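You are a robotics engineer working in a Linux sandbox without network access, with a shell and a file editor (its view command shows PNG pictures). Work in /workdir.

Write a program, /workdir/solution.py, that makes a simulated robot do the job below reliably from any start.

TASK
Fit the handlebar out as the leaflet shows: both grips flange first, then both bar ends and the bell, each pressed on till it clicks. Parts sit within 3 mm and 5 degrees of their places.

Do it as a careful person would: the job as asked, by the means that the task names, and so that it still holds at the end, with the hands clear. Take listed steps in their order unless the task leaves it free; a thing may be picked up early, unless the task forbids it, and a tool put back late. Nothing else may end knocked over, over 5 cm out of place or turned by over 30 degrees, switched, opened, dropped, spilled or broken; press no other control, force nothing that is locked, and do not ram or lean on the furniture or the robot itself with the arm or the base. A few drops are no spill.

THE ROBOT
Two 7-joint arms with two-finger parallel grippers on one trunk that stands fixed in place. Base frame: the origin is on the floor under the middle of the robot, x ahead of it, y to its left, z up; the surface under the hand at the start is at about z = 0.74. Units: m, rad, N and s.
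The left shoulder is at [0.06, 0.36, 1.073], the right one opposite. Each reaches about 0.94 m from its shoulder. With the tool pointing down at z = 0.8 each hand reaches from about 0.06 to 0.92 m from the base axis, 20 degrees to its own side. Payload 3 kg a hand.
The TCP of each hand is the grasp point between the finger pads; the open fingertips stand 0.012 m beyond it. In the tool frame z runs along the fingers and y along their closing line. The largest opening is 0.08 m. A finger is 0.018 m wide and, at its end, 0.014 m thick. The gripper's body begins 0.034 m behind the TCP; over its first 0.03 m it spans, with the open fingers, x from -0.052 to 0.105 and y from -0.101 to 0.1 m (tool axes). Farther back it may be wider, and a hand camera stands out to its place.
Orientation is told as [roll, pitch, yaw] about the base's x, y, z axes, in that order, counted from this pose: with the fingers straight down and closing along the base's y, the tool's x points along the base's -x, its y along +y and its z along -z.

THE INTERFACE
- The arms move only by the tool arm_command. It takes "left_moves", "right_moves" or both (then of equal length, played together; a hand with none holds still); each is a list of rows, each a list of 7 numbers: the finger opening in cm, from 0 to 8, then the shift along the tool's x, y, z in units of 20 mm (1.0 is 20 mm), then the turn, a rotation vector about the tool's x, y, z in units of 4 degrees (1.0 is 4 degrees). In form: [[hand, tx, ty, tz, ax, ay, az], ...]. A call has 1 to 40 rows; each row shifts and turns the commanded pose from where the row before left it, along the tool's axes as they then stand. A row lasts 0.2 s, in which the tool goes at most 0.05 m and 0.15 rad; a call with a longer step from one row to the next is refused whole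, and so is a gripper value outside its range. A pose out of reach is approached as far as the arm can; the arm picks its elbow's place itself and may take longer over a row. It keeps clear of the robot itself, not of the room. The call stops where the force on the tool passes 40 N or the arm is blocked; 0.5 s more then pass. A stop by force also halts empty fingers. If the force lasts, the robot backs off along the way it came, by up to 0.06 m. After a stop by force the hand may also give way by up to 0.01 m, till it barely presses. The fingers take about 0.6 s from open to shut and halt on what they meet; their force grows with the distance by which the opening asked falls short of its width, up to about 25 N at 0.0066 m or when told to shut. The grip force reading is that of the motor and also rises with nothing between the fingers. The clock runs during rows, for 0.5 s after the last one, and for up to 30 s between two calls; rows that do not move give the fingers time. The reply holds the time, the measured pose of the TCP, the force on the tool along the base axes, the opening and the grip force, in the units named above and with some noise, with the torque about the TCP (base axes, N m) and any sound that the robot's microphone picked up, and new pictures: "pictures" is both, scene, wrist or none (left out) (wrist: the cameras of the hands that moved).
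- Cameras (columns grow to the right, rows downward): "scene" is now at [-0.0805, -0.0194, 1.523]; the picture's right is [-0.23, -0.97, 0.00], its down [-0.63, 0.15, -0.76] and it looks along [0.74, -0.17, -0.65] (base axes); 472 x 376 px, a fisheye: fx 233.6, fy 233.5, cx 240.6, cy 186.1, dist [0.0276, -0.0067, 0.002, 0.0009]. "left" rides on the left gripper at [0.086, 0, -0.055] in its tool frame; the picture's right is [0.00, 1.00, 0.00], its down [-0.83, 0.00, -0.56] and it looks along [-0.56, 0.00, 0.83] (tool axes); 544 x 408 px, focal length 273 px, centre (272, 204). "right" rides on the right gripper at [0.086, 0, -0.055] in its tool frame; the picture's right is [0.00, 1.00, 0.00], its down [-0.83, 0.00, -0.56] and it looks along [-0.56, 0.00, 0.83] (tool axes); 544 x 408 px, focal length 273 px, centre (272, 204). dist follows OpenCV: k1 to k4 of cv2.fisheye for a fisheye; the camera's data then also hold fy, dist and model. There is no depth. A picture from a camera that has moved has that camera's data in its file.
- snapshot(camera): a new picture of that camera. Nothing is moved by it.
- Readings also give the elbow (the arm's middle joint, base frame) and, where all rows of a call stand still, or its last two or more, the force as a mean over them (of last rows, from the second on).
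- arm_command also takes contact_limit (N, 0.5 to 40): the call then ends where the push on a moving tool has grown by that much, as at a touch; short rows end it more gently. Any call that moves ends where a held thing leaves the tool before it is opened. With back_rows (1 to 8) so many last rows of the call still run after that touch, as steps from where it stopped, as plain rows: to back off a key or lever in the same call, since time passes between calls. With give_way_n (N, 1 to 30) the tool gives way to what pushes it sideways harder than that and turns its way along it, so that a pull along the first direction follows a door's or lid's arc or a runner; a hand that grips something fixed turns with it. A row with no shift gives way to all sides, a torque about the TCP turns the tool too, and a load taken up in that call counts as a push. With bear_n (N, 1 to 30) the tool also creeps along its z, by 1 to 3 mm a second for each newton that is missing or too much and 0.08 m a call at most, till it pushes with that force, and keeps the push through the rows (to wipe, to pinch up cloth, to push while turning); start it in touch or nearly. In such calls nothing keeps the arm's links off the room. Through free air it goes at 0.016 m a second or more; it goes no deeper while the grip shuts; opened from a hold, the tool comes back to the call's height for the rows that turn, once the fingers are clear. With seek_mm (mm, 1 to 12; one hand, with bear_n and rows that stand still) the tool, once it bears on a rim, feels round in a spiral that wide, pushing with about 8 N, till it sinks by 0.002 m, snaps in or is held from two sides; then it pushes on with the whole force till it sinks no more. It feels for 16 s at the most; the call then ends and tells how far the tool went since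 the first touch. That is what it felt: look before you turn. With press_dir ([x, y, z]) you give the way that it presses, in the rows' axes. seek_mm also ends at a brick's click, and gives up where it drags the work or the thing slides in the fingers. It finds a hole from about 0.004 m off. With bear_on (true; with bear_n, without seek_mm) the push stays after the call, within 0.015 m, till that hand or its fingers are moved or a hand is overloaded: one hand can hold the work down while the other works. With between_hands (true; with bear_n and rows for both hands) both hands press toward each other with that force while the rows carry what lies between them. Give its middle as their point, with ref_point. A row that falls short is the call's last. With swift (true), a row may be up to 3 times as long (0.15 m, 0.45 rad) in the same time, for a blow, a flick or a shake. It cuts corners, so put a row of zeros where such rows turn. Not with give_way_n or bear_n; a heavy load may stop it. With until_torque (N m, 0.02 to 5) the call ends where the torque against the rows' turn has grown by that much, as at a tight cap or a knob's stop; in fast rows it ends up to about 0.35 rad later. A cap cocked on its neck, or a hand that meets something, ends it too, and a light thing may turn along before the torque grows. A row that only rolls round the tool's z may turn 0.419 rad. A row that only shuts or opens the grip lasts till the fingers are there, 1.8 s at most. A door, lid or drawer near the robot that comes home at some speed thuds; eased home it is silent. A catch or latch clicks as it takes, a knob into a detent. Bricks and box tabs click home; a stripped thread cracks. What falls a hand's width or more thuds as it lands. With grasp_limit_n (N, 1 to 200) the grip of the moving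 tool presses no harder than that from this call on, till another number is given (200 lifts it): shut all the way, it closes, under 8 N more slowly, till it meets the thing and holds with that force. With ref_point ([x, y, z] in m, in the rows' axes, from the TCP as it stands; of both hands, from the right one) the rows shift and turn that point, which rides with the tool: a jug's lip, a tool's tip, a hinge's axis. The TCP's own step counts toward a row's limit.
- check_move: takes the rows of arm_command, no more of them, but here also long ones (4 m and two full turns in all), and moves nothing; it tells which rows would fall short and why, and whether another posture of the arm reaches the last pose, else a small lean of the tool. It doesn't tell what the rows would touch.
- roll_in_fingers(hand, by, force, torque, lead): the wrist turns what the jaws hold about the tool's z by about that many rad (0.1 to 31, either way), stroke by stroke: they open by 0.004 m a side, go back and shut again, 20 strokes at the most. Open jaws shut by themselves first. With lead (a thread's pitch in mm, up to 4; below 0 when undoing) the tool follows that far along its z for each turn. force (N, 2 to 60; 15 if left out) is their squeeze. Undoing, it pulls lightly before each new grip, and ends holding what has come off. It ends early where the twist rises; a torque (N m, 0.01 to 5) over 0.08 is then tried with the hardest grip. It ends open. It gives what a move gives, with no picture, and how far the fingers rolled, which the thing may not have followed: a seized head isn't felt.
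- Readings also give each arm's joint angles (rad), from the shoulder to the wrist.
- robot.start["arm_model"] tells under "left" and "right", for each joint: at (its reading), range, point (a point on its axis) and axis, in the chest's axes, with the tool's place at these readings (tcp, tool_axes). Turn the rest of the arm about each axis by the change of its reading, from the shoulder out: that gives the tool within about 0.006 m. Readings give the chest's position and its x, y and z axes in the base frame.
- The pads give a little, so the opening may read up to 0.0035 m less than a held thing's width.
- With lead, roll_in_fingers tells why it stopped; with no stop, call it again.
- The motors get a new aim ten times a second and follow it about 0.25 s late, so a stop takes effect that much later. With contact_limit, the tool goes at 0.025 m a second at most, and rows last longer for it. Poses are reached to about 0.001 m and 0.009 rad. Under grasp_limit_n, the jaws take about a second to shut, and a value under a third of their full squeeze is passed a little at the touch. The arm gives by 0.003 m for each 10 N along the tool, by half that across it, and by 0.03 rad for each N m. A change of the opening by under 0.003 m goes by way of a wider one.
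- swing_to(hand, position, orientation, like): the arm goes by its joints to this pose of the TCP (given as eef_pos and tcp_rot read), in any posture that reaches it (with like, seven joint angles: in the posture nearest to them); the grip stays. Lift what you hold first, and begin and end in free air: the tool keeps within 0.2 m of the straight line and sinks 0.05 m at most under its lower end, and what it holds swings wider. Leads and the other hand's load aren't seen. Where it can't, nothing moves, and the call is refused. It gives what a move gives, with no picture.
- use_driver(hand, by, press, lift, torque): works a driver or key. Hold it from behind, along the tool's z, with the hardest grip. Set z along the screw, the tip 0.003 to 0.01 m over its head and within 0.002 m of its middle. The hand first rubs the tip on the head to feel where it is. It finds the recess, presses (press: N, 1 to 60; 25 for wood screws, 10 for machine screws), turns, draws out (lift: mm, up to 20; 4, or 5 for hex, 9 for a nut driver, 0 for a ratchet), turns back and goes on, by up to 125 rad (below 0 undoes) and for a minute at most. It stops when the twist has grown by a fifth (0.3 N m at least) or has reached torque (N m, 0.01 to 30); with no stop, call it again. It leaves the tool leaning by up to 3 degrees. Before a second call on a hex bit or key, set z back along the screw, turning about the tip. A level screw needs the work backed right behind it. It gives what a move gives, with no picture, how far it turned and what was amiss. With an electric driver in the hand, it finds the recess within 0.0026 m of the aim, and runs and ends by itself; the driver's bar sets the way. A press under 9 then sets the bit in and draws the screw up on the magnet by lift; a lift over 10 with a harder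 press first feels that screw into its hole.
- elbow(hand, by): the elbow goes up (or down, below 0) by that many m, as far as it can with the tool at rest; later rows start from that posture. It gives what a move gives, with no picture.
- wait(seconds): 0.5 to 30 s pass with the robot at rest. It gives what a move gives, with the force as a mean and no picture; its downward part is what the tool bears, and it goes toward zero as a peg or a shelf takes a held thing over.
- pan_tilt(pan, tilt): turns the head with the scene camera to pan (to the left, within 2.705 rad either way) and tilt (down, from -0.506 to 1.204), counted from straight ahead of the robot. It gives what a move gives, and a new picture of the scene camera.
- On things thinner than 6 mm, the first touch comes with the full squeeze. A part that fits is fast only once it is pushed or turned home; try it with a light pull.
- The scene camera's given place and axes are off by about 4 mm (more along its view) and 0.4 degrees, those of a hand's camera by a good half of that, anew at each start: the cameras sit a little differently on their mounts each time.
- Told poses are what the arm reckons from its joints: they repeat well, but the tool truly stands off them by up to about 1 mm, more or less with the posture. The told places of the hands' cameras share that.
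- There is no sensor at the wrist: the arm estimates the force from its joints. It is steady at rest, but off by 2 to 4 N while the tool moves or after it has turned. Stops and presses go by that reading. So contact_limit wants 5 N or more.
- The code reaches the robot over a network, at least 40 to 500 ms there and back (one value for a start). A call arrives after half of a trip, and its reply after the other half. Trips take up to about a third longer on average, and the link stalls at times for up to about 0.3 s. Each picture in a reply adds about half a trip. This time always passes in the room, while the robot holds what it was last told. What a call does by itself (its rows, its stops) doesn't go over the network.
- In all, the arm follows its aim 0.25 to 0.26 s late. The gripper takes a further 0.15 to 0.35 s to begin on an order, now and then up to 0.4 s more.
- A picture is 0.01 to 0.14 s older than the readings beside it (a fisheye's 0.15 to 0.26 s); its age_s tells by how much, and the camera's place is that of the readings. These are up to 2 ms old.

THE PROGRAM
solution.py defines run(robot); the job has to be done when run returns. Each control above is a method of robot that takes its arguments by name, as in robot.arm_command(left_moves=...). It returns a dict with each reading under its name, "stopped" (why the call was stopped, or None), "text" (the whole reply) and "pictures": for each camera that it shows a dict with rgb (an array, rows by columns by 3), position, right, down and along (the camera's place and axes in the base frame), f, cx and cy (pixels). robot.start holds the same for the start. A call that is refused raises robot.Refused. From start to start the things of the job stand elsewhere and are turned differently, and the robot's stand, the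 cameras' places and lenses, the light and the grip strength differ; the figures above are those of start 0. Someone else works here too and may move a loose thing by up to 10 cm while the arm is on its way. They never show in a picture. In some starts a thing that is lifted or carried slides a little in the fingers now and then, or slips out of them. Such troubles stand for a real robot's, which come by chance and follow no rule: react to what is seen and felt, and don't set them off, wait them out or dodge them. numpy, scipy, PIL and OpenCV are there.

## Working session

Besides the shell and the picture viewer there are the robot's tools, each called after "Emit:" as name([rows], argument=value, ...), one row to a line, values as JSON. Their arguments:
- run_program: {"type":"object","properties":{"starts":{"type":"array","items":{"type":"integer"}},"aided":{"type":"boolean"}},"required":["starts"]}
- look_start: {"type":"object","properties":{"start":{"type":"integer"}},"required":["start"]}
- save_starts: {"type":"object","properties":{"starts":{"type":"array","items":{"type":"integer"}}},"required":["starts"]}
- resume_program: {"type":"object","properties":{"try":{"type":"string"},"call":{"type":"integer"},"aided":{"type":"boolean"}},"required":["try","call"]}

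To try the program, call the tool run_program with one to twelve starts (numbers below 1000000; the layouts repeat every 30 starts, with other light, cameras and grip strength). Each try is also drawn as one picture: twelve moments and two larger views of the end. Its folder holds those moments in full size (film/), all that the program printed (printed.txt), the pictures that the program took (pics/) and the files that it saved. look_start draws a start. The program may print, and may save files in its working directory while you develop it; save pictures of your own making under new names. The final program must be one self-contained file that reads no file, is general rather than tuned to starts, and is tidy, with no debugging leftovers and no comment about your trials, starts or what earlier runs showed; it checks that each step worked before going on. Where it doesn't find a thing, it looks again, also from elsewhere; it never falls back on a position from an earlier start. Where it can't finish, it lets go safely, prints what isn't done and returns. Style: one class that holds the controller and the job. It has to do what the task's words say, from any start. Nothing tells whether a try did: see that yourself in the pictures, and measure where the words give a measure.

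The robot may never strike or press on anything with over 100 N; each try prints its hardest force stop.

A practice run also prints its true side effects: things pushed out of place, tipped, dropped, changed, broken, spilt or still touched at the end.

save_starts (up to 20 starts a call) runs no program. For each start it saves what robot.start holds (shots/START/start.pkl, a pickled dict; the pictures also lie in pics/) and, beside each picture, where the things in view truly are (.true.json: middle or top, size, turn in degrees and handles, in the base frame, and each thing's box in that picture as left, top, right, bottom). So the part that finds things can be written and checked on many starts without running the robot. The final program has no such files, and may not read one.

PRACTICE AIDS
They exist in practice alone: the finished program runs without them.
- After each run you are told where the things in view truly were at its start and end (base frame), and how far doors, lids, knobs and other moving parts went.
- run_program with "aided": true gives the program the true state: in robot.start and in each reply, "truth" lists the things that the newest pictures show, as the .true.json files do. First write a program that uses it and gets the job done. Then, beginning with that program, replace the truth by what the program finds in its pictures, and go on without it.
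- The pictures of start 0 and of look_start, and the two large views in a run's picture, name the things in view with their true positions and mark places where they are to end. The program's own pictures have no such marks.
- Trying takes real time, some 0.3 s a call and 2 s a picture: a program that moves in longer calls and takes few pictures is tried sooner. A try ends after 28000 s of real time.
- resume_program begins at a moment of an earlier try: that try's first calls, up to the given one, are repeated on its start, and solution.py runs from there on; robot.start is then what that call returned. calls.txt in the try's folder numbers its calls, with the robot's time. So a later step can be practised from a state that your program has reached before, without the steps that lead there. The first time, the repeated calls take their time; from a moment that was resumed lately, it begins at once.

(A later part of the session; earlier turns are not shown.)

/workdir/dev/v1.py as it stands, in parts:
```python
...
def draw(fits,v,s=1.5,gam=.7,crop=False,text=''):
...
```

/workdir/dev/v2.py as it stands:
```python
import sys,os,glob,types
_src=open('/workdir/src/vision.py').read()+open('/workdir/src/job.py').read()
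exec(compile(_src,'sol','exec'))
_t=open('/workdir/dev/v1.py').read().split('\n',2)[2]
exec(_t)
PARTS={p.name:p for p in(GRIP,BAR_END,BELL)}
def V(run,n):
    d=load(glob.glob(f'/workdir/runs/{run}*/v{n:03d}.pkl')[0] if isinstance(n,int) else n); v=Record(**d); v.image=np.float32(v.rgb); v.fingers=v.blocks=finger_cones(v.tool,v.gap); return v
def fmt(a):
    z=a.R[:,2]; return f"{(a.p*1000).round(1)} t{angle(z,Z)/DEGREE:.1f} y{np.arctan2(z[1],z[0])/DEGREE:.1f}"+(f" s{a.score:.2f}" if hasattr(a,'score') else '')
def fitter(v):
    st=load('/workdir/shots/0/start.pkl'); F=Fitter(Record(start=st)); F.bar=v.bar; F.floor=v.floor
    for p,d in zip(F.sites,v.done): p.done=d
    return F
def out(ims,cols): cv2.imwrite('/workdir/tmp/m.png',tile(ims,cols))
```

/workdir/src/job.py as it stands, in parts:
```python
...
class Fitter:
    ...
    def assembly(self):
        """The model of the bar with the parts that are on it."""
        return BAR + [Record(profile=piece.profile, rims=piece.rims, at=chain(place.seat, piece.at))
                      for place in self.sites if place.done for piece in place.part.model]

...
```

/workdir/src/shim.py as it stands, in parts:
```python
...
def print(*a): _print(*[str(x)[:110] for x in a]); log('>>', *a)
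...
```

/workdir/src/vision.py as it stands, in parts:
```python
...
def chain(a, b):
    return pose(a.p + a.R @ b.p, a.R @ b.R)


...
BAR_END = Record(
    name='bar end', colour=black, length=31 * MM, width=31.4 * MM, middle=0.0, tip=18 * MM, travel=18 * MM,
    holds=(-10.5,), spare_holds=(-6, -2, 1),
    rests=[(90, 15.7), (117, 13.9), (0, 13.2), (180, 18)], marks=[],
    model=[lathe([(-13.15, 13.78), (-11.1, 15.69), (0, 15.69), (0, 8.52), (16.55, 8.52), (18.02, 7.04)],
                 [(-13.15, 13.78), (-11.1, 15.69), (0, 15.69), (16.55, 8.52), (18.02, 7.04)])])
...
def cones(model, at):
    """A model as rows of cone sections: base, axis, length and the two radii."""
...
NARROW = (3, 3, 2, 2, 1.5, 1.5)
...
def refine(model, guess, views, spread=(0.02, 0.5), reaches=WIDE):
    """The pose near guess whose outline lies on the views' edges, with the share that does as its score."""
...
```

View /workdir/tmp/m.png

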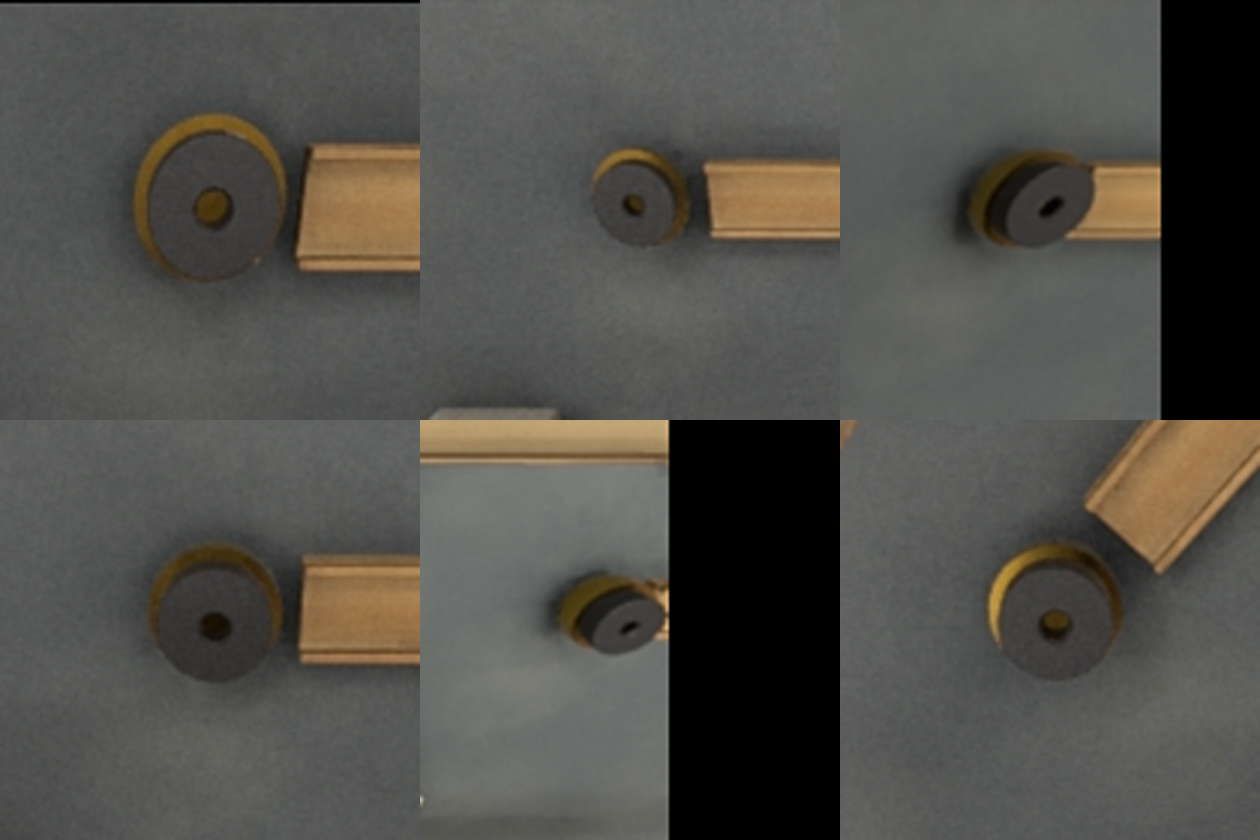

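```bash
cd /workdir; sed -n '/#30 /,/#50 /p' runs/015_start4/log.txt | cut -c1-230; echo ======; sed -n '/#60 /,/#112 /p' runs/015_start10/log.txt | cut -c1-230
```

```text
#30 t71 l n17 [ 400.1  399.7 1051.4] [-0.2 -0.2  0.4] F [3.6, -5.5, 1.8] g50.0  
#31 t75 r n13 pic [ 635.8 -239.2  956.3] [ 0.   0.1 -0.1] F [-0.9, 1.5, -0.8] g79.9  
  = sightings (0.3s) grip: [ 635.6 -240.1  773.5] t90.0 y90.0 s0.88 T grip [776.  83. 875.] t91 | grip [ 636. -240.  775.] t90
  = find (0.3s) [ 635.6 -240.1  773.5] t90.0 y90.0 s0.88
  = plan (1.7s) right  held [-29.5   0.    8.2] t80.0 y180.0 cost 2.89 grasp [ 635.6 -270.6  776.4] t170.0 y90.0 yaw 90 tool [ 775.9 -251.4  881.7] t170.4 y90.2 yaw 90
#33 t82 r n21 pic [ 635.5 -278.1  820.9] [  0.  -10.   90.1] F [1.2, 3.6, 4.1] g79.9  
  = approach (2.1s) [ 636.  -240.2  775.1] t90.3 y89.9 s0.88
#34 t84 r n3 [ 635.7 -275.6  809.8] [  0.  -10.   90.1] F [2.5, 3.7, 3.4] g43.9  
#35 t86 r n8 L8 [ 636.1 -270.6  778.3] [  0.  -10.   90.1] F [-0.5, -1.1, 1.1] g43.9  
#36 t87 r n1 pic [ 636.  -270.6  778.3] [  0.  -10.   90.1] F [-0.4, -1.1, 1.4] g43.9  
#37 t88 r n1 [ 636.4 -269.8  777.5] [  0.  -10.   90.1] F [-1.4, -1.5, -0.6] g43.9  
#38 t90 r n4 [ 635.8 -269.9  777.5] [  0.1 -10.   90.1] F [-1.1, -1.4, -0.5] g30.4  
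  = take (2.2s) [-29.1  -0.3   8. ] t79.9 y-179.9
#39 t91 r n5 L10 [ 635.6 -269.9  777.5] [  0.1 -10.   90.1] F [0.3, 0.4, 0.2] g30.4 stopped in row 3 (right hand): TOUCH 
#40 t92 r n6 L10 [ 635.6 -269.9  777.5] [  0.  -10.   90.1] F [0.7, -0.1, 0.5] g30.4 stopped in row 3 (right hand): TOUCH 
>> right grip: the grip does not come free
#41 t93 r n1 [ 635.6 -269.9  777.5] [  0.  -10.   90.1] F [-0.5, 0.6, 0.6] g30.4  
#42 t95 r n4 [ 635.6 -269.9  777.5] [  0.  -10.   90.1] F [-0.8, 0.8, 0.8] g50.4  
#43 t96 r n4 [ 635.7 -276.7  817.5] [  0.  -10.   90.1] F [-0.8, 0.5, -0.7] g50.4  
#44 t101 r n21 pic [ 631.6 -196.4  957. ] [ 0.1  0.  -0.1] F [-3.3, -1.3, -2.6] g50.4  
  = sightings (0.3s) grip: [ 636.2 -240.4  773. ] t90.7 y89.7 s0.84 T grip [776.  83. 875.] t91 | grip [ 636. -240.  775.] t90
  = find (0.3s) [ 636.2 -240.4  773. ] t90.7 y89.7 s0.84
  = plan (1.6s) right  held [0. 0. 3.] t90.0 y180.0 cost 1.01 grasp [ 636.2 -240.4  776. ] t179.3 y-90.3 yaw 90 tool [ 775.8 -220.9  881.5] t179.6 y-89.8 yaw 90
#46 t108 r n20 pic [ 636.1 -239.6  821.6] [ 0.1  0.6 89.9] F [-0.1, 1.2, 0.1] g79.9  
  = approach (2.1s) [ 635.7 -240.4  775.2] t90.7 y90.0 s0.84
#47 t110 r n3 [ 635.7 -239.2  810.3] [ 0.   0.5 89.8] F [0.3, 0.0, 0.9] g43.9  
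#48 t113 r n8 L8 [ 635.9 -239.7  778.5] [ 0.1  0.6 89.9] F [-1.3, 1.2, 1.3] g43.9  
#49 t114 r n1 pic [ 635.9 -239.8  778.6] [ 0.   0.6 89.8] F [-0.9, 1.5, 1.0] g43.9  
#50 t115 r n1 [ 635.4 -239.4  777.8] [ 0.   0.6 89.9] F [-1.4, 1.3, 0.2] g43.9  
======
#60 t148 r n28 pic [476.8 209.7 818.7] [-9.8  0.3 90.4] F [0.9, -1.0, 0.5] g80.1  
  = approach (0.7s) [484.8 199.9 775.4] t89.9 y-90.2 s0.75
#61 t150 r n3 [477.2 209.7 807.8] [-9.8  0.3 89.9] F [0.4, -0.1, -0.4] g43.0  
#62 t152 r n8 L8 [482.8 209.4 776.7] [-9.8  0.3 89.9] F [0.2, 0.2, 0.8] g43.0  
#63 t154 r n1 pic [483.  209.2 776.8] [-9.9  0.3 89.9] F [-0.1, 0.0, 0.9] g43.0  
#64 t155 r n1 [483.1 209.2 776.7] [-9.9  0.3 89.9] F [0.1, 0.1, 0.6] g43.0  
#65 t156 r n1 [484.1 210.2 777.9] [-9.8  0.3 89.9] F [-0.2, -0.3, 1.6] g43.0  
#66 t158 r n4 [483.  210.3 777.5] [-9.7  0.3 89.9] F [-3.1, -0.2, 1.2] g30.4  
  = take (0.8s) [10.5 -1.6  2.2] t90.1 y0.1
#67 t160 r n5 L10 [480.6 210.2 797.3] [-9.8  0.3 89.9] F [0.1, 0.2, -1.6] g30.4  
#68 t163 r n14 pic [571.5  82.5 924. ] [ 0.   0.2 89.8] F [0.6, -0.3, 0.0] g30.4  
  = see_held (0.0s) 1.9 [10.5  0.1  1.2] t89.7 y-0.2 s0.79 world [571.3  72.  922.8] t90.1 y-90.1 T end [572.  69. 923.] t89 | end [ 486. -437.  776.] t89
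#69 t165 r n5 pic [681.4  81.7 923.3] [ 0.   0.2 89.9] F [0.9, -0.4, 0.4] g30.4  
  = see_held (0.0s) 0.1 [10.4  0.1  1.2] t89.7 y-0.1 s0.77 world [681.3  71.3 922.1] t90.1 y-90.0 T end [682.  69. 922.] t89 | end [ 486. -437.  776.] t89
  = see_bar (1.5s) [ 624.4 -120.3  876.6] [ 0.1 -0.  -0.4] s0.92 T handlebar [ 626. -120.  828.] t0
#70 t168 r n4 [624.7 127.8 923.9] [ 0.   0.2 89.8] F [0.4, -0.3, -1.0] g30.4  
#71 t170 r n4 [624.4 127.4 876.8] [ 0.   0.1 89.3] F [-0.3, 0.2, 0.2] g30.4  
#72 t171 r n1 [625.4 128.4 877.5] [ 0.1  0.2 89.3] F [-1.0, -0.1, -1.9] g30.4  
#73 t172 r n1 pic [625.4 128.4 877.6] [ 0.1  0.2 89.3] F [-0.9, 0.3, -1.5] g30.4  
  !! see_held: the bar end is not seen clearly in the fingers
>> left bar end: the bar end is not seen clearly in the fingers
#74 t177 r n19 [ 473.1 -109.8  799. ] [ 0.2  0.1 90.2] F [-0.1, 0.6, 0.6] g30.4  
#75 t181 r n20 L6 [ 472.9 -110.7  769.3] [ 0.3  0.1 90.2] F [0.2, 1.5, -0.6] g30.4 stopped in row 17 (right hand): TOUCH 
#76 t182 r n5 L6 [ 472.9 -110.7  769.3] [ 0.3  0.1 90.2] F [-0.2, 0.6, 1.9] g30.4 stopped in row 3 (right hand): TOUCH 
#77 t183 r n1 [ 471.4 -111.7  769.4] [ 0.3  0.1 90.2] F [-0.1, 1.0, 0.5] g30.4  
#78 t185 r n4 [ 471.5 -111.8  769.4] [ 0.3  0.1 90.2] F [0.1, 1.0, 1.2] g50.4  
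#79 t187 r n4 [ 472.1 -110.8  808.6] [ 0.4  0.1 90.2] F [-0.7, -2.4, -0.1] g50.4  
  = lay_down (0.0s) 
#80 t191 r n18 [ 397.9 -400.3 1052.5] [ 0.2  0.  -0.4] F [1.3, -3.1, -1.7] g50.4  
#81 t196 l n21 pic [ 473.8 -109.1  954.7] [ 0.1 -0.1  0. ] F [-0.8, -1.7, -0.8] g50.0  
  = sightings (0.8s) bar end: [ 471.7 -121.9  764.8] t89.4 y-90.0 s0.68 T end [ 471. -124.  768.] t90 | end [ 486. -437.  776.] t89
  = find (0.8s) [ 471.7 -121.9  764.8] t89.4 y-90.0 s0.68
#82 t202 l n19 [ 399.6  400.5 1050.4] [-0.1  0.   0. ] F [-0.4, -4.3, -1.4] g50.0  
  = plan (0.4s) right  held [10.5  0.   3. ] t90.0 y0.0 cost 0.89 grasp [ 471.7 -111.4  767.7] t179.4 y-90.0 yaw 90 tool [625.8 103.4 879.8] t179.9 y89.6 yaw 90
#84 t208 r n20 pic [ 469.8 -111.6  812.5] [-0.1  0.8 89.8] F [0.8, -2.2, 1.3] g80.1  
  = approach (0.7s) [ 470.  -121.7  767.5] t89.9 y-89.9 s0.68
#85 t210 r n3 [ 467.8 -112.5  802. ] [ 0.2  0.  90.1] F [-0.4, -1.6, 1.1] g43.0  
#86 t212 r n8 L8 [ 468.5 -111.8  770.3] [ 0.2  0.  90.1] F [-0.8, 0.7, 0.4] g43.0  
#87 t213 r n1 pic [ 468.4 -111.9  770.3] [ 0.2  0.  90.1] F [-0.8, -0.1, 0.3] g43.0  
#88 t214 r n1 [ 468.3 -113.   770.3] [ 0.3  0.5 90.1] F [-0.5, -0.2, 0.5] g43.0  
#89 t215 r n1 [ 469.7 -112.   771.7] [ 0.3  0.5 90.1] F [-0.6, -0.2, 0.0] g43.0  
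#90 t217 r n4 [ 469.4 -112.   771.6] [ 0.4  0.5 90.2] F [0.1, 0.1, 0.0] g30.4  
  = take (0.8s) [10.1 -0.7  3.6] t89.9 y-0.0
#91 t219 r n5 L10 [ 469.8 -111.1  791.4] [ 0.4  0.5 90.2] F [1.2, 0.3, -1.1] g30.4  
#92 t223 r n16 pic [570.1  82.4 928. ] [ 0.1  0.  89.5] F [-0.1, -0.5, -0.3] g30.1  
  = see_held (0.0s) 5.4 [9.7 0.1 6.8] t83.4 y0.1 s0.83 world [569.9  72.7 921.2] t96.6 y-90.6 T end [570.  70. 921.] t83 | end [ 486. -437.  776.] t89
#93 t225 r n5 pic [679.8  81.5 927.3] [ 0.2  0.  89.5] F [-0.7, 0.5, -0.1] g30.1  
  = see_held (0.0s) 0.0 [9.7 0.1 6.8] t83.4 y0.1 s0.84 world [679.6  71.8 920.5] t96.6 y-90.6 T end [680.  69. 920.] t83 | end [ 486. -437.  776.] t89
  = see_bar (1.4s) [ 624.6 -120.7  877. ] [ 0.1  0.  -0.3] s0.76 T handlebar [ 626. -120.  828.] t0
#94 t228 r n4 [626.  126.5 927.4] [-0.1  6.6 89.6] F [-0.2, -0.9, -0.5] g30.1  
#95 t230 r n4 [625.1 127.4 882.5] [ 0.   6.5 89.7] F [-0.1, 0.5, -0.8] g30.1  
#96 t231 r n1 [625.5 127.4 882.5] [ 0.   6.5 89.7] F [-0.1, 0.3, 0.0] g30.1  
#97 t232 r n1 pic [625.6 127.4 882.5] [ 0.1  6.5 89.7] F [-0.7, -0.4, -1.0] g30.1  
  !! see_held: the bar end is not seen clearly in the fingers
>> left bar end: the bar end is not seen clearly in the fingers
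#98 t237 r n18 [ 472.9 -106.8  802.8] [ 0.2  6.8 89.8] F [-0.5, 1.1, 0.3] g30.1  
#99 t241 r n20 L6 [ 473.3 -110.4  773.4] [ 0.3  6.9 89.7] F [0.9, -0.6, -0.6] g30.1 stopped in row 17 (right hand): TOUCH 
#100 t242 r n5 L6 [ 473.4 -110.5  773.4] [ 0.3  6.9 89.7] F [0.6, 0.7, 0.1] g30.1 stopped in row 3 (right hand): TOUCH 
#101 t243 r n1 [ 472.5 -111.3  773.3] [ 0.3  6.9 89.7] F [0.3, -0.1, -0.7] g30.1  
#102 t245 r n4 [ 471.3 -111.1  773.3] [ 0.3  6.9 89.7] F [1.6, -1.2, -1.0] g50.0  
#103 t247 r n4 [ 472.5 -106.1  812.7] [ 0.3  6.9 89.8] F [-0.7, 0.5, -0.1] g50.0  
  = lay_down (0.0s) 
#104 t251 r n18 [ 398.8 -400.1 1052.8] [ 0.   0.1 -0.2] F [-0.2, -1.2, -2.4] g50.0  
#105 t256 l n21 pic [ 474.8 -109.4  954.2] [ 0.1 -0.1  0.1] F [-1.6, -2.7, -1.5] g50.0  
  = sightings (0.7s) bar end: [ 473.  -122.   763.5] t88.8 y-90.9 s0.69 T end [ 472. -124.  767.] t90 | end [ 486. -437.  776.] t89
  = find (0.7s) [ 473.  -122.   763.5] t88.8 y-90.9 s0.69
#106 t262 l n19 [ 399.5  400.8 1050.6] [-0.1 -0.1  0. ] F [-1.4, -3.5, -1.3] g50.0  
  = plan (0.4s) right  held [10.5  0.   3. ] t90.0 y0.0 cost 0.89 grasp [ 473.1 -111.5  766.2] t178.8 y-90.9 yaw 89 tool [625.8 103.  880.5] t179.9 y89.7 yaw 90
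#108 t267 r n20 pic [ 471.8 -110.9  811.6] [ 0.   1.3 88.8] F [-1.4, 0.0, -0.2] g80.1  
  = approach (0.7s) [ 471.3 -121.2  767.5] t89.9 y-90.5 s0.69
#109 t269 r n3 [ 469.7 -111.2  802.5] [ 0.4  0.2 89.3] F [-0.4, -0.8, 2.3] g43.0  
#110 t272 r n8 L8 [ 469.6 -110.8  770.4] [ 0.4  0.2 89.3] F [-0.2, 1.5, -0.3] g43.0  
#111 t273 r n1 pic [ 469.7 -110.9  770.4] [ 0.4  0.2 89.3] F [0.0, 1.7, -0.3] g43.0  
#112 t274 r n1 [ 469.7 -110.9  770.4] [ 0.4  0.2 89.3] F [0.0, 1.5, -0.5] g43.0  
```

```bash
cd /workdir; grep -E "survey" runs/015_start4/log.txt | cut -c1-600; cat > tmp/a.py <<'E'
exec(open('/workdir/dev/v2.py').read())
ims=[]
for run,n in (('015_start10',73),('015_start10',97)):
    v=V(run,n); F=fitter(v)
    at=chain(v.tool,v.held)
    ims.append(cv2.resize(v.rgb[:,:,::-1],None,fx=1.1,fy=1.1))
    fit=refine(BAR_END.model,at,[v],(0.005,0.1)); print(fmt(at),fmt(fit))
    v.blocks=np.vstack([v.fingers,cones(F.assembly(),F.bar)])
    fit=refine(BAR_END.model,at,[v],(0.005,0.1)); print(fmt(at),fmt(fit))
    fit=refine(BAR_END.model,at,[v],(0.005,0.1),NARROW); print(fmt(at),fmt(fit))
    ims.append(draw([(BAR_END.model,fit)],v,crop=440))
out(ims,2)
E
python tmp/a.py
```

```text
  = survey (3.7s) grip [ 631.2 -196.8  813.6] t4.9 y162.9 s0.63; grip [636.3 103.6 769.6] t90.8 y-89.7 s0.87; grip [ 635.7 -240.1  772.2] t90.3 y90.1 s0.91; bell [698.4 134.6 750.8] t177.8 y173.5 s0.71; bar end [ 632.5 -197.6  766.1] t85.6 y-104.7 s0.57; bar end [638.6 251.1 767.3] t89.9 y-89.4 s0.66; bar end [ 636.7 -393.4  768.4] t89.8 y90.0 s0.78
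[625.1 118.  876.4] t90.1 y-90.6 [625.2 118.2 876.3] t90.3 y-90.6 s0.46
[625.1 118.  876.4] t90.1 y-90.6 [625.1 116.8 876.9] t89.8 y-90.6 s0.76
[625.1 118.  876.4] t90.1 y-90.6 [625.1 117.  876.8] t89.9 y-90.6 s0.75
[625.4 117.  876.8] t90.1 y-90.4 [625.4 117.2 876.6] t90.2 y-90.5 s0.50
[625.4 117.  876.8] t90.1 y-90.4 [625.4 117.2 876.6] t90.2 y-90.5 s0.68
[625.4 117.  876.8] t90.1 y-90.4 [625.4 117.2 876.6] t90.2 y-90.5 s0.68
```

View /workdir/tmp/m.png

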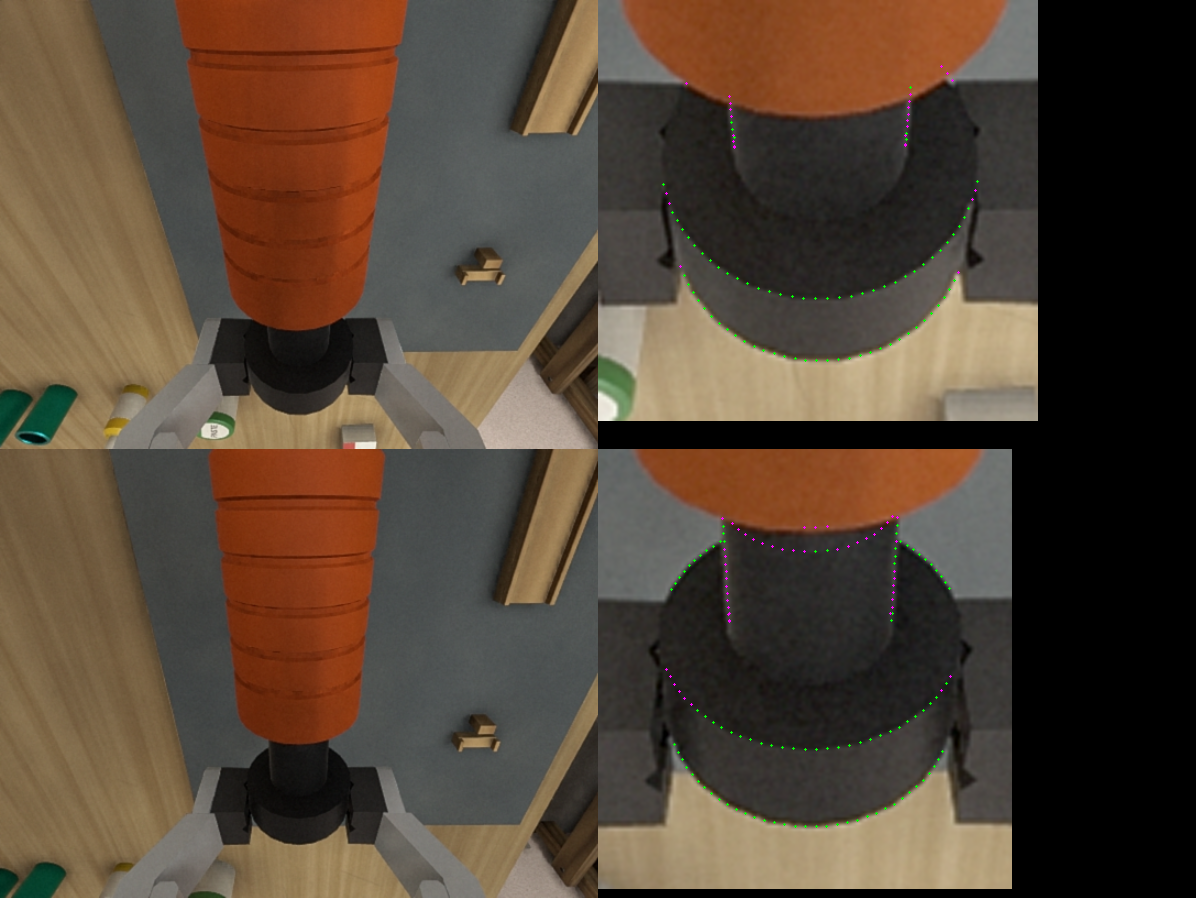

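```bash
cd /workdir; for s in 3 5 23; do echo "=== $s"; awk '/sightings.*bell/ && n++>=2 {p=1} p' runs/015_start$s/log.txt | grep -vE "n1 |n4 " | head -26 | cut -c1-200; done
```

```text
=== 3
  = sightings (0.5s) bell: [534.6  56.6 744.1] t177.3 y-152.4 s0.72 T bell [534.  58. 768.] t0
  = find (0.5s) [534.6  56.6 744.1] t177.3 y-152.4 s0.72
  = plan (0.9s) left  held [ 0.  0. 17.] t0.0 y0.0 cost 0.02 grasp [535.3  56.9 761.1] t177.3 y-152.4 yaw -70 tool [725.7  86.2 910.9] t179.8 y-120.2 yaw -60
#125 t256 l n17 pic [537.5  59.2 805.8] [ -2.3  -0.1 -70. ] F [-1.2, -0.6, -0.4] g79.9  
  !! approach: the bell does not lie as it did
>> bell: the bell does not lie as it did
#126 t261 l n17 pic [535.   57.3 955.2] [ 0.1  0.  -0.3] F [1.8, -0.2, -0.5] g79.9  
  = sightings (0.5s) bell: [549.1 -40.7 745.5] t175.7 y91.2 s0.79 T bell [548. -38. 768.] t0
  = find (0.5s) [549.1 -40.7 745.5] t175.7 y91.2 s0.79
  = plan (0.9s) left  held [ 0.  0. 17.] t0.0 y0.0 cost 0.05 grasp [549.1 -42.  762.5] t175.7 y91.2 yaw -79 tool [725.7  86.2 910.9] t179.8 y-120.2 yaw -60
#128 t267 l n19 pic [549.7 -43.7 806.7] [  0.9   4.3 -79. ] F [-0.9, 0.4, -1.1] g79.9  
  = approach (1.4s) [547.7 -38.6 751.7] t179.2 y-44.4 s0.79
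#129 t269 l n3 [547.6 -36.7 800.5] [  0.7  -0.4 -79.1] F [-0.7, 0.0, 0.1] g52.2  
#130 t271 l n8 L8 [547.9 -37.  768.2] [  0.7  -0.3 -79.1] F [0.3, -0.4, -0.1] g52.2  
  = take (1.5s) [-0.5 -0.6 17. ] t0.3 y-100.2
#135 t277 l n5 L10 [547.8 -39.  789.4] [  0.4   1.2 -79.1] F [-0.3, -0.1, -2.1] g38.1  
#136 t281 l n18 pic [785.8  92.5 959.2] [  0.4   0.1 -60.3] F [-0.2, 0.3, -0.9] g38.1  
  = see_held (0.0s) 1.1 [-1.3 -0.1 17.5] t1.7 y-163.5 s0.79 world [786.4  91.4 941.7] t178.5 y-63.3 T bell [786.  93. 958.] t1
#137 t282 l n5 pic [690.7  37.1 958.7] [  0.3   0.1 -60.3] F [0.3, 0.6, -1.2] g38.1  
  = see_held (0.0s) 0.1 [-1.2 -0.1 17.6] t1.4 y-159.1 s0.74 world [691.3  36.1 941.1] t178.8 y-67.9 T bell [691.  37. 958.] t1
  = see_bar (4.2s) [725.8  30.  877. ] [ 0.2 -0.1  0.6] s0.72 T handlebar [726.  30. 828.] t0
#139 t289 l n2 [725.3  87.2 929.9] [  1.1   1.5 -60. ] F [0.7, -0.3, -0.6] g38.1  
  = see_held (0.0s) 0.1 [-1.1 -0.2 17.5] t1.5 y-159.8 s0.75 world [724.8  85.9 912. ] t179.4 y38.3 T bell [724.  86. 928.] t1
#143 t294 l n9 L9 [725.3  85.9 916.2] [  1.1   1.5 -60. ] F [-0.7, 0.0, 0.0] g38.1  
#145 t296 l n3 [725.   86.7 913.7] [  1.1   1.5 -60. ] F [-0.8, -0.7, 0.5] g38.1  
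#146 t297 l n3 [725.1  86.7 913.2] [  1.1   1.5 -60. ] F [-1.1, -0.5, 1.9] g38.1  
=== 5
  = sightings (0.9s) bell: [560.2 160.6 739.7] t170.3 y88.0 s0.72 T bell [557. 159. 768.] t0
  = find (1.0s) [560.2 160.6 739.7] t170.3 y88.0 s0.72
  = plan (1.1s) left  held [ 3.   0.  19.7] t10.0 y0.0 cost 1.06 grasp [559.6 157.3 759.3] t166.1 y41.5 yaw -3 tool [625.8  37.  914.8] t170.0 y-89.1 yaw -90
#117 t267 l n11 pic [550.7 149.8 803.9] [ 9.7 -9.7 -3.7] F [0.8, -0.3, 3.3] g80.1  
  !! approach: the bell does not lie as it did
>> bell: the bell does not lie as it did
#118 t271 l n11 pic [560.1 160.  957.3] [-0.1  0.4 -0.3] F [0.1, -0.8, 2.5] g80.1  
  = sightings (1.0s) bell: [568.8  75.6 750. ] t176.9 y-25.5 s0.56 T bell [568.  77. 768.] t0
#119 t274 l n9 pic [ 476.   181.1 1082.4] [-0.1  0.4 -0.3] F [1.7, 0.1, 1.2] g80.1  
#120 t277 l n9 [ 400.6  401.1 1052.7] [-0.3  0.3 -0.3] F [1.1, 2.0, 4.1] g80.1  
#121 t280 r n10 pic [ 476.6 -219.9 1080.9] [ 0.1 -0.1 -0.1] F [0.8, 0.3, -1.8] g50.0  
  = sightings (0.0s) grip:  T grip [625. 132. 877.] t90 | grip [ 627. -172.  877.] t90
  = sightings (0.0s) grip:  T grip [625. 132. 877.] t90 | grip [ 627. -172.  877.] t90
  = sightings (0.9s) bell: [794.2 482.8 786.3] t24.9 y-165.6 s0.54; [568.9  74.1 762.9] t147.6 y-35.9 s0.63 T bell [568.  77. 768.] t0
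  = sightings (0.5s) bell: [571.8  81.2 743.6] t178.5 y-100.0 s0.76 T bell [568.  77. 768.] t0
  = sightings (0.6s) bar end:  T end [625. 190. 877.] t90 | end [ 627. -230.  877.] t90
  = sightings (0.6s) bar end:  T end [625. 190. 877.] t90 | end [ 627. -230.  877.] t90
  = survey (2.7s) bell [794.2 482.8 786.3] t24.9 y-165.6 s0.54; bell [571.8  81.2 743.6] t178.5 y-100.0 s0.76
#122 t286 r n8 [ 400.  -400.5 1050.8] [ 0.2 -0.1 -0.1] F [1.2, 0.2, -0.5] g50.0  
#123 t290 l n16 pic [571.2  81.6 957.4] [-0.1  0.4 -0.3] F [-0.2, 0.9, 2.7] g80.1  
  = sightings (0.5s) bell: [572.   78.1 740. ] t170.1 y84.0 s0.78 T bell [568.  77. 768.] t0
  = find (4.2s) [572.   78.1 740. ] t170.1 y84.0 s0.78
  = plan (1.1s) left  held [ 5.8  0.  19. ] t20.0 y0.0 cost 3.48 grasp [570.7  75.  759.5] t159.4 y11.1 yaw -18 tool [626.   37.5 914.6] t160.0 y-99.6 yaw -100
#125 t295 l n14 pic [553.7  71.9 802.2] [  9.9 -17.8 -19.5] F [-1.8, 1.8, 1.3] g80.1  
  = plan (1.2s) left  held [ 5.8  0.  19. ] t20.0 y0.0 cost 2.16 grasp [567.6  76.9 771.4] t160.4 y-8.8 yaw -10 tool [626.   37.5 914.6] t160.0 y-99.6 yaw -100
#127 t301 l n15 pic [551.6  78.9 815.2] [  0.3 -19.4 -10.4] F [-0.6, 1.0, 2.8] g80.1  
=== 23
  = sightings (0.5s) bell: [483.  277.5 747.8] t174.3 y119.9 s0.55 T bell [488. 275. 761.] t24
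#118 t253 l n9 pic [ 576.3  232.1 1079.3] [-0.5 -0.1 -0.1] F [-2.4, -2.5, 4.8] g50.4  
#119 t256 l n10 [ 399.8  400.  1049.3] [-0.5 -0.2 -0.1] F [-1.3, -2.8, 5.0] g50.4  
#120 t259 r n13 pic [ 575.9 -169.2 1081.3] [ 0.   0.  -0.1] F [1.6, 0.9, -0.3] g50.4  
  = sightings (0.0s) grip:  T grip [726. 182. 877.] t90 | grip [ 726. -122.  877.] t90
  = sightings (0.3s) grip:  T grip [726. 182. 877.] t90 | grip [ 726. -122.  877.] t90
  = sightings (0.9s) bell: [480.4 272.7 751.1] t175.1 y-144.3 s0.68 T bell [488. 275. 761.] t24
  = sightings (0.6s) bell:  T bell [488. 275. 761.] t24
  = sightings (0.7s) bar end:  T end [726. 240. 877.] t91 | end [ 727. -179.  877.] t91
  = sightings (0.8s) bar end:  T end [726. 240. 877.] t91 | end [ 727. -179.  877.] t91
  = survey (3.4s) bell [480.4 272.7 751.1] t175.1 y-144.3 s0.68
#121 t266 r n11 [ 399.1 -399.6 1050.9] [ 0.1 -0.1  0. ] F [4.8, -0.1, 0.3] g50.4  
#122 t268 l n9 pic [480.2 272.9 955.2] [-0.5 -0.1 -0.1] F [-2.1, -1.5, 4.0] g50.4  
  = sightings (0.5s) bell: [489.2 271.4 749.3] t152.9 y-53.9 s0.52 T bell [488. 275. 761.] t24
#123 t271 l n8 pic [ 445.9  331.7 1080. ] [-0.5 -0.1 -0.1] F [-2.5, -3.0, 3.6] g50.4  
#125 t275 r n8 pic [ 446.2 -268.1 1080.4] [ 0.   0.  -0.1] F [4.0, 1.0, 2.4] g50.4  
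  = sightings (0.0s) grip:  T grip [726. 182. 877.] t90 | grip [ 726. -122.  877.] t90
  = sightings (0.0s) grip:  T grip [726. 182. 877.] t90 | grip [ 726. -122.  877.] t90
  = sightings (0.5s) bell: [487.6 277.1 749.3] t170.4 y31.6 s0.64 T bell [488. 275. 761.] t24
  = sightings (1.3s) bell:  T bell [488. 275. 761.] t24
  = sightings (0.6s) bar end:  T end [726. 240. 877.] t91 | end [ 727. -179.  877.] t91
  = sightings (0.6s) bar end:  T end [726. 240. 877.] t91 | end [ 727. -179.  877.] t91
  = survey (3.1s) bell [487.6 277.1 749.3] t170.4 y31.6 s0.64
#126 t280 r n6 [ 399.  -399.9 1050.3] [0.1 0.  0. ] F [4.0, 3.4, -1.0] g50.4  
#127 t282 l n10 pic [487.1 277.  954.7] [ -0.1  -0.1 -50.1] F [-0.3, -1.1, 1.9] g50.4  
  = sightings (0.5s) bell: [488.2 277.1 744.8] t174.3 y56.7 s0.88 T bell [488. 275. 761.] t24
```

```bash
cd /workdir; sed -n '/#72 /,/#135 /p' runs/015_start14/log.txt | cut -c1-200; echo; sed -n '/#41 /,/#62 /p' runs/015_start6/log.txt | cut -c1-200
```

```text
#72 t166 l n1 [677.3 228.2 878.8] [  0.2  -0.2 -90.5] F [0.8, 1.1, -1.0] g30.2  
#73 t166 l n1 pic [677.3 228.1 878.7] [  0.2  -0.2 -90.5] F [0.8, 1.7, -0.9] g30.2  
  = see_held (0.0s) 0.3 [-10.4  -0.    1.5] t90.0 y180.0 s0.82 world [677.2 217.7 877.2] t89.8 y-90.5 T end [677. 216. 877.] t90 | end [ 536. -337.  775.] t90
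#74 t169 l n8 L9 [677.1 215.7 879.1] [  0.2  -0.2 -90.5] F [-0.1, 0.3, 2.0] g30.2  
#75 t170 l n3 L10 [678.2 208.9 879.7] [  0.2  -0.2 -90.5] F [-1.2, 1.8, 0.4] g30.2  
#76 t172 l n3 [677.9 207.5 879.4] [  0.2  -0.3 -90.4] F [-0.7, 3.9, 0.3] g30.2  
#77 t173 l n3 [677.4 207.  879.7] [  0.2  -0.2 -90.3] F [-0.7, 4.9, 0.2] g30.2  
#78 t174 l n3 [677.6 206.6 879.7] [  0.2  -0.2 -90.2] F [-1.1, 6.3, 0.9] g30.2  
#79 t175 l n3 [678.  205.9 879.9] [  0.2  -0.2 -90.2] F [-2.8, 9.1, 1.2] g30.2  
#80 t177 l n3 [678.2 205.4 880.3] [  0.1  -0.1 -90.2] F [-2.6, 10.3, 1.1] g30.2  
#81 t178 l n3 [677.8 204.8 880.7] [  0.2  -0.1 -90.1] F [-2.6, 11.4, 1.2] g30.2  
#82 t179 l n3 [678.3 204.3 880.6] [  0.1  -0.1 -90.1] F [-4.3, 13.4, 1.8] g30.2  
#83 t181 l n3 [678.3 200.8 880.4] [  0.2  -0.1 -90.2] F [-0.6, 10.6, 1.8] g30.2  ['heard: snap']
  = press (0.0s) left bar end fast=True clicked=True
#84 t182 l n1 [678.5 201.  880. ] [  0.2  -0.2 -90.4] F [0.3, 0.7, -0.5] g30.2  
#85 t184 l n4 [678.5 200.2 879. ] [  0.2  -0.2 -90.4] F [0.8, -2.3, -0.3] g50.2  
#86 t185 l n4 [678.1 200.4 919. ] [  0.2  -0.2 -90.4] F [-1.6, -2.5, -1.8] g50.2  
#87 t187 l n6 pic [732.  131.3 927. ] [  0.2  -0.2 -90.4] F [-0.5, -1.8, -1.7] g50.2  
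#88 t189 l n5 pic [621.8 131.7 927.3] [  0.3  -0.2 -90.3] F [0.5, -1.6, 0.4] g50.2  
  = see_bar (2.8s) [676.7 -19.  877.3] [ 0.1 -0.1 -0.5] s0.73 T handlebar [676. -20. 828.] t0
  = inspect (3.4s) left bar end done=False [674.9 192.  882.4] t89.4 y-90.5 s0.47 off [4.9 3.5 2.2] t0.7 y6.0 T end [678. 190. 877.] t91 | end [ 536. -338.  775.] t90
  = plan (0.5s) left  held [-10.5   0.    3. ] t90.0 y180.0 cost 3.81 grasp [674.5 202.5 885.2] t170.0 y-4.1 yaw -90 tool [678.5 204.7 880.5] t179.9 y89.5 yaw -90
#90 t195 l n6 pic [666.7 202.3 928.7] [ 10.1  -0.5 -90.5] F [-2.3, -2.9, -1.2] g80.0  
  = approach (0.7s) [678.2 191.5 877. ] t88.9 y-90.2 s0.47
#91 t197 l n3 [672.2 201.4 909.8] [ 10.2  -1.  -90.5] F [-1.2, -1.8, -1.8] g42.9  
#92 t199 l n8 L8 [677.9 201.1 878.7] [ 10.2  -0.9 -90.5] F [0.8, 0.3, 1.5] g42.9  
#93 t200 l n1 pic [677.8 201.1 878.6] [ 10.2  -0.9 -90.5] F [0.2, 0.2, 1.9] g42.9  
#94 t201 l n1 [678.  201.2 878.7] [ 10.1  -0.5 -90.5] F [-0.6, 0.6, 0.8] g42.9  
#95 t202 l n1 [677.9 201.  878.6] [ 10.1  -0.4 -90.5] F [-0.8, 1.1, 0.3] g42.9  
#96 t203 l n1 [677.6 202.5 879.8] [ 10.1  -0.5 -90.5] F [-0.7, 1.2, 0.3] g42.9  
#97 t205 l n4 [677.5 202.5 879.8] [ 10.1  -0.4 -90.6] F [-0.3, 0.9, 0.2] g30.2  
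  = take (0.8s) [-11.    0.4   3.3] t90.2 y179.8
#98 t206 l n2 L10 [677.3 203.4 878. ] [ 10.   -0.5 -90.8] F [-0.5, -7.5, 0.6] g30.2  
#99 t207 l n3 [677.1 203.3 878.4] [ 10.   -0.4 -90.8] F [-0.4, -6.4, 1.1] g30.2  
#100 t209 l n3 [677.3 203.2 878.5] [ 10.   -0.4 -90.8] F [-0.7, -4.4, 0.9] g30.2  
#101 t210 l n3 [678.1 202.9 879.1] [ 10.1  -0.4 -90.6] F [-0.6, -3.9, -0.4] g30.2  
#102 t211 l n3 [678.3 202.5 879.6] [ 10.1  -0.4 -90.6] F [-0.5, 1.3, 0.6] g30.2  
#103 t213 l n3 [678.6 202.2 880. ] [ 10.1  -0.4 -90.6] F [-0.4, 3.7, 1.3] g30.2  
#104 t214 l n3 [678.6 202.1 880.1] [ 10.1  -0.4 -90.5] F [-0.4, 6.2, 2.5] g30.2  
#105 t215 l n3 [678.3 202.  880.1] [ 10.1  -0.4 -90.4] F [-0.2, 8.0, 2.8] g30.2  
#106 t216 l n3 [678.4 201.8 880.5] [ 10.1  -0.4 -90.3] F [-0.5, 12.8, 3.1] g30.2  
#107 t218 l n3 [678.2 201.5 881. ] [ 10.1  -0.3 -90.3] F [-1.8, 14.6, 3.9] g30.2  
#108 t219 l n3 [678.3 201.3 881.4] [ 10.   -0.2 -90.3] F [-2.5, 15.4, 4.3] g30.2  
#109 t220 l n3 [678.3 201.1 881.5] [ 10.1  -0.3 -90.1] F [-1.8, 18.9, 5.6] g30.2  
#110 t222 l n3 [678.5 201.2 881.6] [ 10.   -0.2 -90. ] F [-2.5, 21.1, 5.5] g30.2  
#111 t223 l n3 [678.4 200.7 881.8] [ 10.   -0.2 -90. ] F [-2.6, 21.7, 6.6] g30.2  
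#112 t224 l n3 [678.  199.6 882. ] [ 10.   -0.1 -90. ] F [-3.0, 22.3, 6.8] g30.2  
#113 t226 l n3 [678.1 197.2 881.9] [  9.9  -0.1 -90. ] F [-1.9, 22.7, 6.7] g30.4  
#114 t227 l n3 [677.9 196.7 882.2] [  9.9  -0.1 -89.9] F [-1.7, 24.3, 7.5] g30.4  
#115 t229 l n12 L12 [677.3 199.4 878.7] [ 10.   -0.4 -91. ] F [-0.8, -1.7, -0.3] g30.2 stopped in row 8 (left hand): TOUCH 
#116 t231 l n8 L12 [677.7 204.5 879.4] [ 10.   -0.4 -90.7] F [-0.9, 4.4, 0.6] g30.2 stopped in row 4 (left hand): TOUCH 
#117 t233 l n7 L12 [678.1 228.7 879.1] [  9.9  -0.4 -90.8] F [-0.9, 0.8, 1.7] g30.2  ['heard: pop']
  = press (0.1s) left bar end fast=False clicked=False
#118 t235 l n9 pic [732.3 130.8 927.3] [  0.1   0.4 -91.1] F [0.1, -0.4, 1.0] g30.2  
  = see_held (0.0s) 2.8 [-8.4 -0.1  2.5] t89.6 y-180.0 s0.84 world [732.1 122.4 924.7] t90.8 y-91.1 T end [732. 121. 925.] t89 | end [ 536. -338.  776.] t89
#119 t237 l n5 pic [622.9 132.1 927.5] [  0.1   0.4 -91.1] F [-0.2, 0.4, 2.9] g30.2  
  = see_held (0.0s) 0.1 [-8.3 -0.   2.5] t89.7 y180.0 s0.84 world [622.7 123.8 924.9] t90.7 y-91.1 T end [622. 122. 925.] t89 | end [ 536. -338.  776.] t89
  = see_bar (2.0s) [676.6 -21.3 877.3] [ 0.  -0.3 -0.4] s0.65 T handlebar [676. -21. 828.] t0
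#120 t241 l n6 [678.6 222.5 927.7] [  0.1   0.  -90.6] F [-1.2, 0.0, 1.4] g30.2  
#121 t243 l n4 [678.4 223.  878.9] [  0.2   0.  -90.6] F [0.1, 0.5, 0.8] g30.2  
#122 t244 l n1 [678.5 224.4 878.6] [  0.1   0.  -90.6] F [1.4, -0.2, 0.6] g30.2  
#123 t244 l n1 [678.3 225.5 879.9] [  0.1   0.  -90.6] F [-0.3, -0.9, 0.0] g30.2  
#124 t246 l n1 pic [678.3 225.4 879.7] [  0.1   0.  -90.6] F [-0.1, -1.2, 0.6] g30.2  
  = see_held (0.0s) 0.2 [-8.2 -0.   2.4] t89.7 y179.9 s0.81 world [678.2 217.2 877.3] t90.3 y-90.5 T end [678. 215. 878.] t90 | end [ 536. -338.  776.] t89
#125 t248 l n9 L9 [678.4 212.8 880.3] [  0.1   0.  -90.6] F [0.4, 1.1, -0.7] g30.2  
#126 t249 l n3 L10 [678.3 204.6 880.9] [  0.2   0.  -90.6] F [1.1, 2.7, 1.3] g30.2  
#127 t251 l n3 [678.3 203.7 881.1] [  0.1   0.  -90.5] F [0.5, 4.7, 2.2] g30.2  
#128 t252 l n3 [678.1 203.3 881.1] [  0.2   0.  -90.5] F [1.0, 6.8, 2.5] g30.2  
#129 t253 l n3 [678.  202.8 881.1] [  0.1   0.1 -90.4] F [0.5, 8.8, 2.3] g30.2  
#130 t255 l n3 [678.  202.2 881.3] [  0.1   0.1 -90.4] F [0.0, 10.7, 2.4] g30.2  
#131 t256 l n3 [678.3 201.5 882. ] [  0.1   0.1 -90.4] F [-1.8, 13.3, 2.8] g30.2  
#132 t257 l n3 [678.4 200.7 881.9] [  0.1   0.2 -90.4] F [-2.4, 14.2, 3.8] g30.2  
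#133 t259 l n3 [678.6 200.6 881.7] [  0.1   0.1 -90.4] F [-2.6, 15.1, 4.3] g30.2  
#134 t260 l n3 [678.  196.9 882.1] [  0.1   0.2 -90.4] F [-2.0, 12.6, 4.0] g30.2  ['heard: snap']
  = press (0.0s) left bar end fast=True clicked=True
#135 t261 l n1 [678.2 197.1 881.8] [  0.1   0.1 -90.5] F [-2.5, 5.0, 1.4] g30.2  

#41 t96 r n11 pic [ 671.7 -170.3  925.8] [-0.1  0.7 89.6] F [-1.7, -0.9, -1.3] g30.1  
  = see_held (0.0s) 0.7 [-1.   0.   2.3] t90.8 y179.8 s0.74 world [ 671.7 -169.3  923.5] t89.9 y89.8 T grip [727. 133. 876.] t90 | grip [ 672. -170.  924.] t90
#42 t98 r n5 pic [ 781.8 -171.3  925.6] [-0.1  0.7 89.6] F [-2.0, -0.4, -0.7] g30.1  
  = see_held (0.0s) 0.1 [-1.   0.   2.3] t90.9 y179.8 s0.73 world [ 781.8 -170.3  923.3] t89.8 y89.8 T grip [727. 133. 876.] t90 | grip [ 782. -171.  923.] t90
  = see_bar (1.5s) [726.5 -19.2 876.8] [-0.4 -0.  -0.2] s0.74 T handlebar [726. -19. 829.] t0
#43 t101 r n7 [ 725.7 -299.8  925.6] [ 0.2  1.1 89.1] F [-2.1, -0.2, -2.5] g30.1  
#44 t103 r n4 [ 725.2 -299.4  880.1] [ 0.1  1.2 89.1] F [-1.3, -0.4, -1.6] g30.1  
#45 t104 r n1 pic [ 725.2 -299.6  880. ] [ 0.2  1.2 89.1] F [-1.5, -1.0, -1.6] g30.1  
  = see_held (0.0s) 0.1 [-1.   0.   2.3] t90.9 y179.8 s0.72 world [ 725.2 -298.6  877.7] t90.3 y89.3 T grip [727. 133. 876.] t90 | grip [ 725. -299.  878.] t90
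#46 t106 r n9 L9 [ 726.2 -289.5  879.9] [ 0.1  1.1 89.3] F [-0.1, -5.5, 1.5] g30.1  
#47 t108 r n28 L10 [ 726.3 -289.2  880.3] [ 0.1  1.  89.3] F [-0.3, -1.3, 1.1] g30.1 stopped in row 3 (right hand): TOUCH 
#48 t109 r n29 L10 [ 726.6 -289.2  880.7] [ 0.   1.3 89.4] F [1.5, -3.3, 1.7] g30.1 stopped in row 3 (right hand): TOUCH 
#49 t110 r n3 [ 726.2 -289.1  880.4] [ 0.   1.2 89.3] F [1.1, -5.8, 2.3] g30.1  
#50 t112 r n3 [ 726.3 -288.9  880.6] [ 0.   1.1 89.3] F [0.7, -8.8, 3.1] g30.1  
#51 t113 r n3 [ 726.5 -288.6  880.9] [ 0.   1.  89.3] F [0.5, -10.9, 3.5] g30.1  
#52 t114 r n4 L12 [ 726.4 -297.   879.4] [ 0.   1.4 89.4] F [-0.9, 0.4, 0.0] g30.1  
  = press (0.0s) right grip fast=False clicked=False
#53 t117 r n10 pic [ 671.8 -169.2  925.8] [ 0.   1.4 89.4] F [-1.0, 0.2, -1.3] g30.1  
  = see_held (0.0s) 0.3 [-1.   0.   2.3] t91.1 y179.8 s0.73 world [ 671.8 -168.3  923.5] t90.2 y89.6 T grip [727. 134. 875.] t91 | grip [ 672. -169.  924.] t90
#54 t119 r n5 pic [ 781.7 -170.2  926.3] [ 0.   1.5 89.4] F [-0.8, 1.0, -0.9] g30.1  
  = see_held (0.0s) 0.0 [-1.   0.1  2.3] t91.2 y179.8 s0.73 world [ 781.7 -169.3  924. ] t90.3 y89.6 T grip [727. 134. 875.] t91 | grip [ 782. -170.  924.] t90
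  = see_bar (1.4s) [726.6 -18.1 876.8] [-0.8 -0.1 -0.3] s0.74 T handlebar [726. -19. 829.] t1
#55 t123 r n7 [ 725.1 -296.1  926.5] [ 0.3  1.9 89.5] F [-0.7, 0.5, -0.4] g30.1  
#56 t124 r n4 [ 725.6 -296.7  881.1] [-0.2  2.  89.4] F [-0.4, 0.7, -0.1] g30.1  
#57 t125 r n1 [ 725.8 -297.   882.7] [-0.2  1.9 89.4] F [-0.7, 1.1, -1.1] g30.1  
#58 t126 r n1 pic [ 725.8 -296.9  882.6] [-0.2  1.9 89.4] F [-0.7, 1.1, -1.3] g30.1  
  = see_held (0.0s) 0.0 [-1.   0.   2.2] t91.2 y179.8 s0.73 world [ 725.8 -296.   880.3] t90.7 y89.6 T grip [727. 134. 875.] t91 | grip [ 726. -297.  881.] t89
#59 t128 r n8 L9 [ 725.8 -288.3  882.2] [-0.2  1.8 89.3] F [-0.7, -3.7, 2.5] g30.1  
#60 t131 r n28 L10 [ 726.1 -258.5  882.2] [-0.2  2.  89.4] F [1.0, -0.9, -2.9] g30.1 stopped in row 10 (right hand): TOUCH 
#61 t136 r n21 L10 [ 726.6 -174.8  881.3] [-0.2  1.9 89.5] F [-1.5, -0.2, 2.2] g30.1  
#62 t137 r n3 [ 726.3 -172.3  881.5] [-0.2  1.9 89.5] F [-0.8, 0.8, 0.7] g30.1  
```

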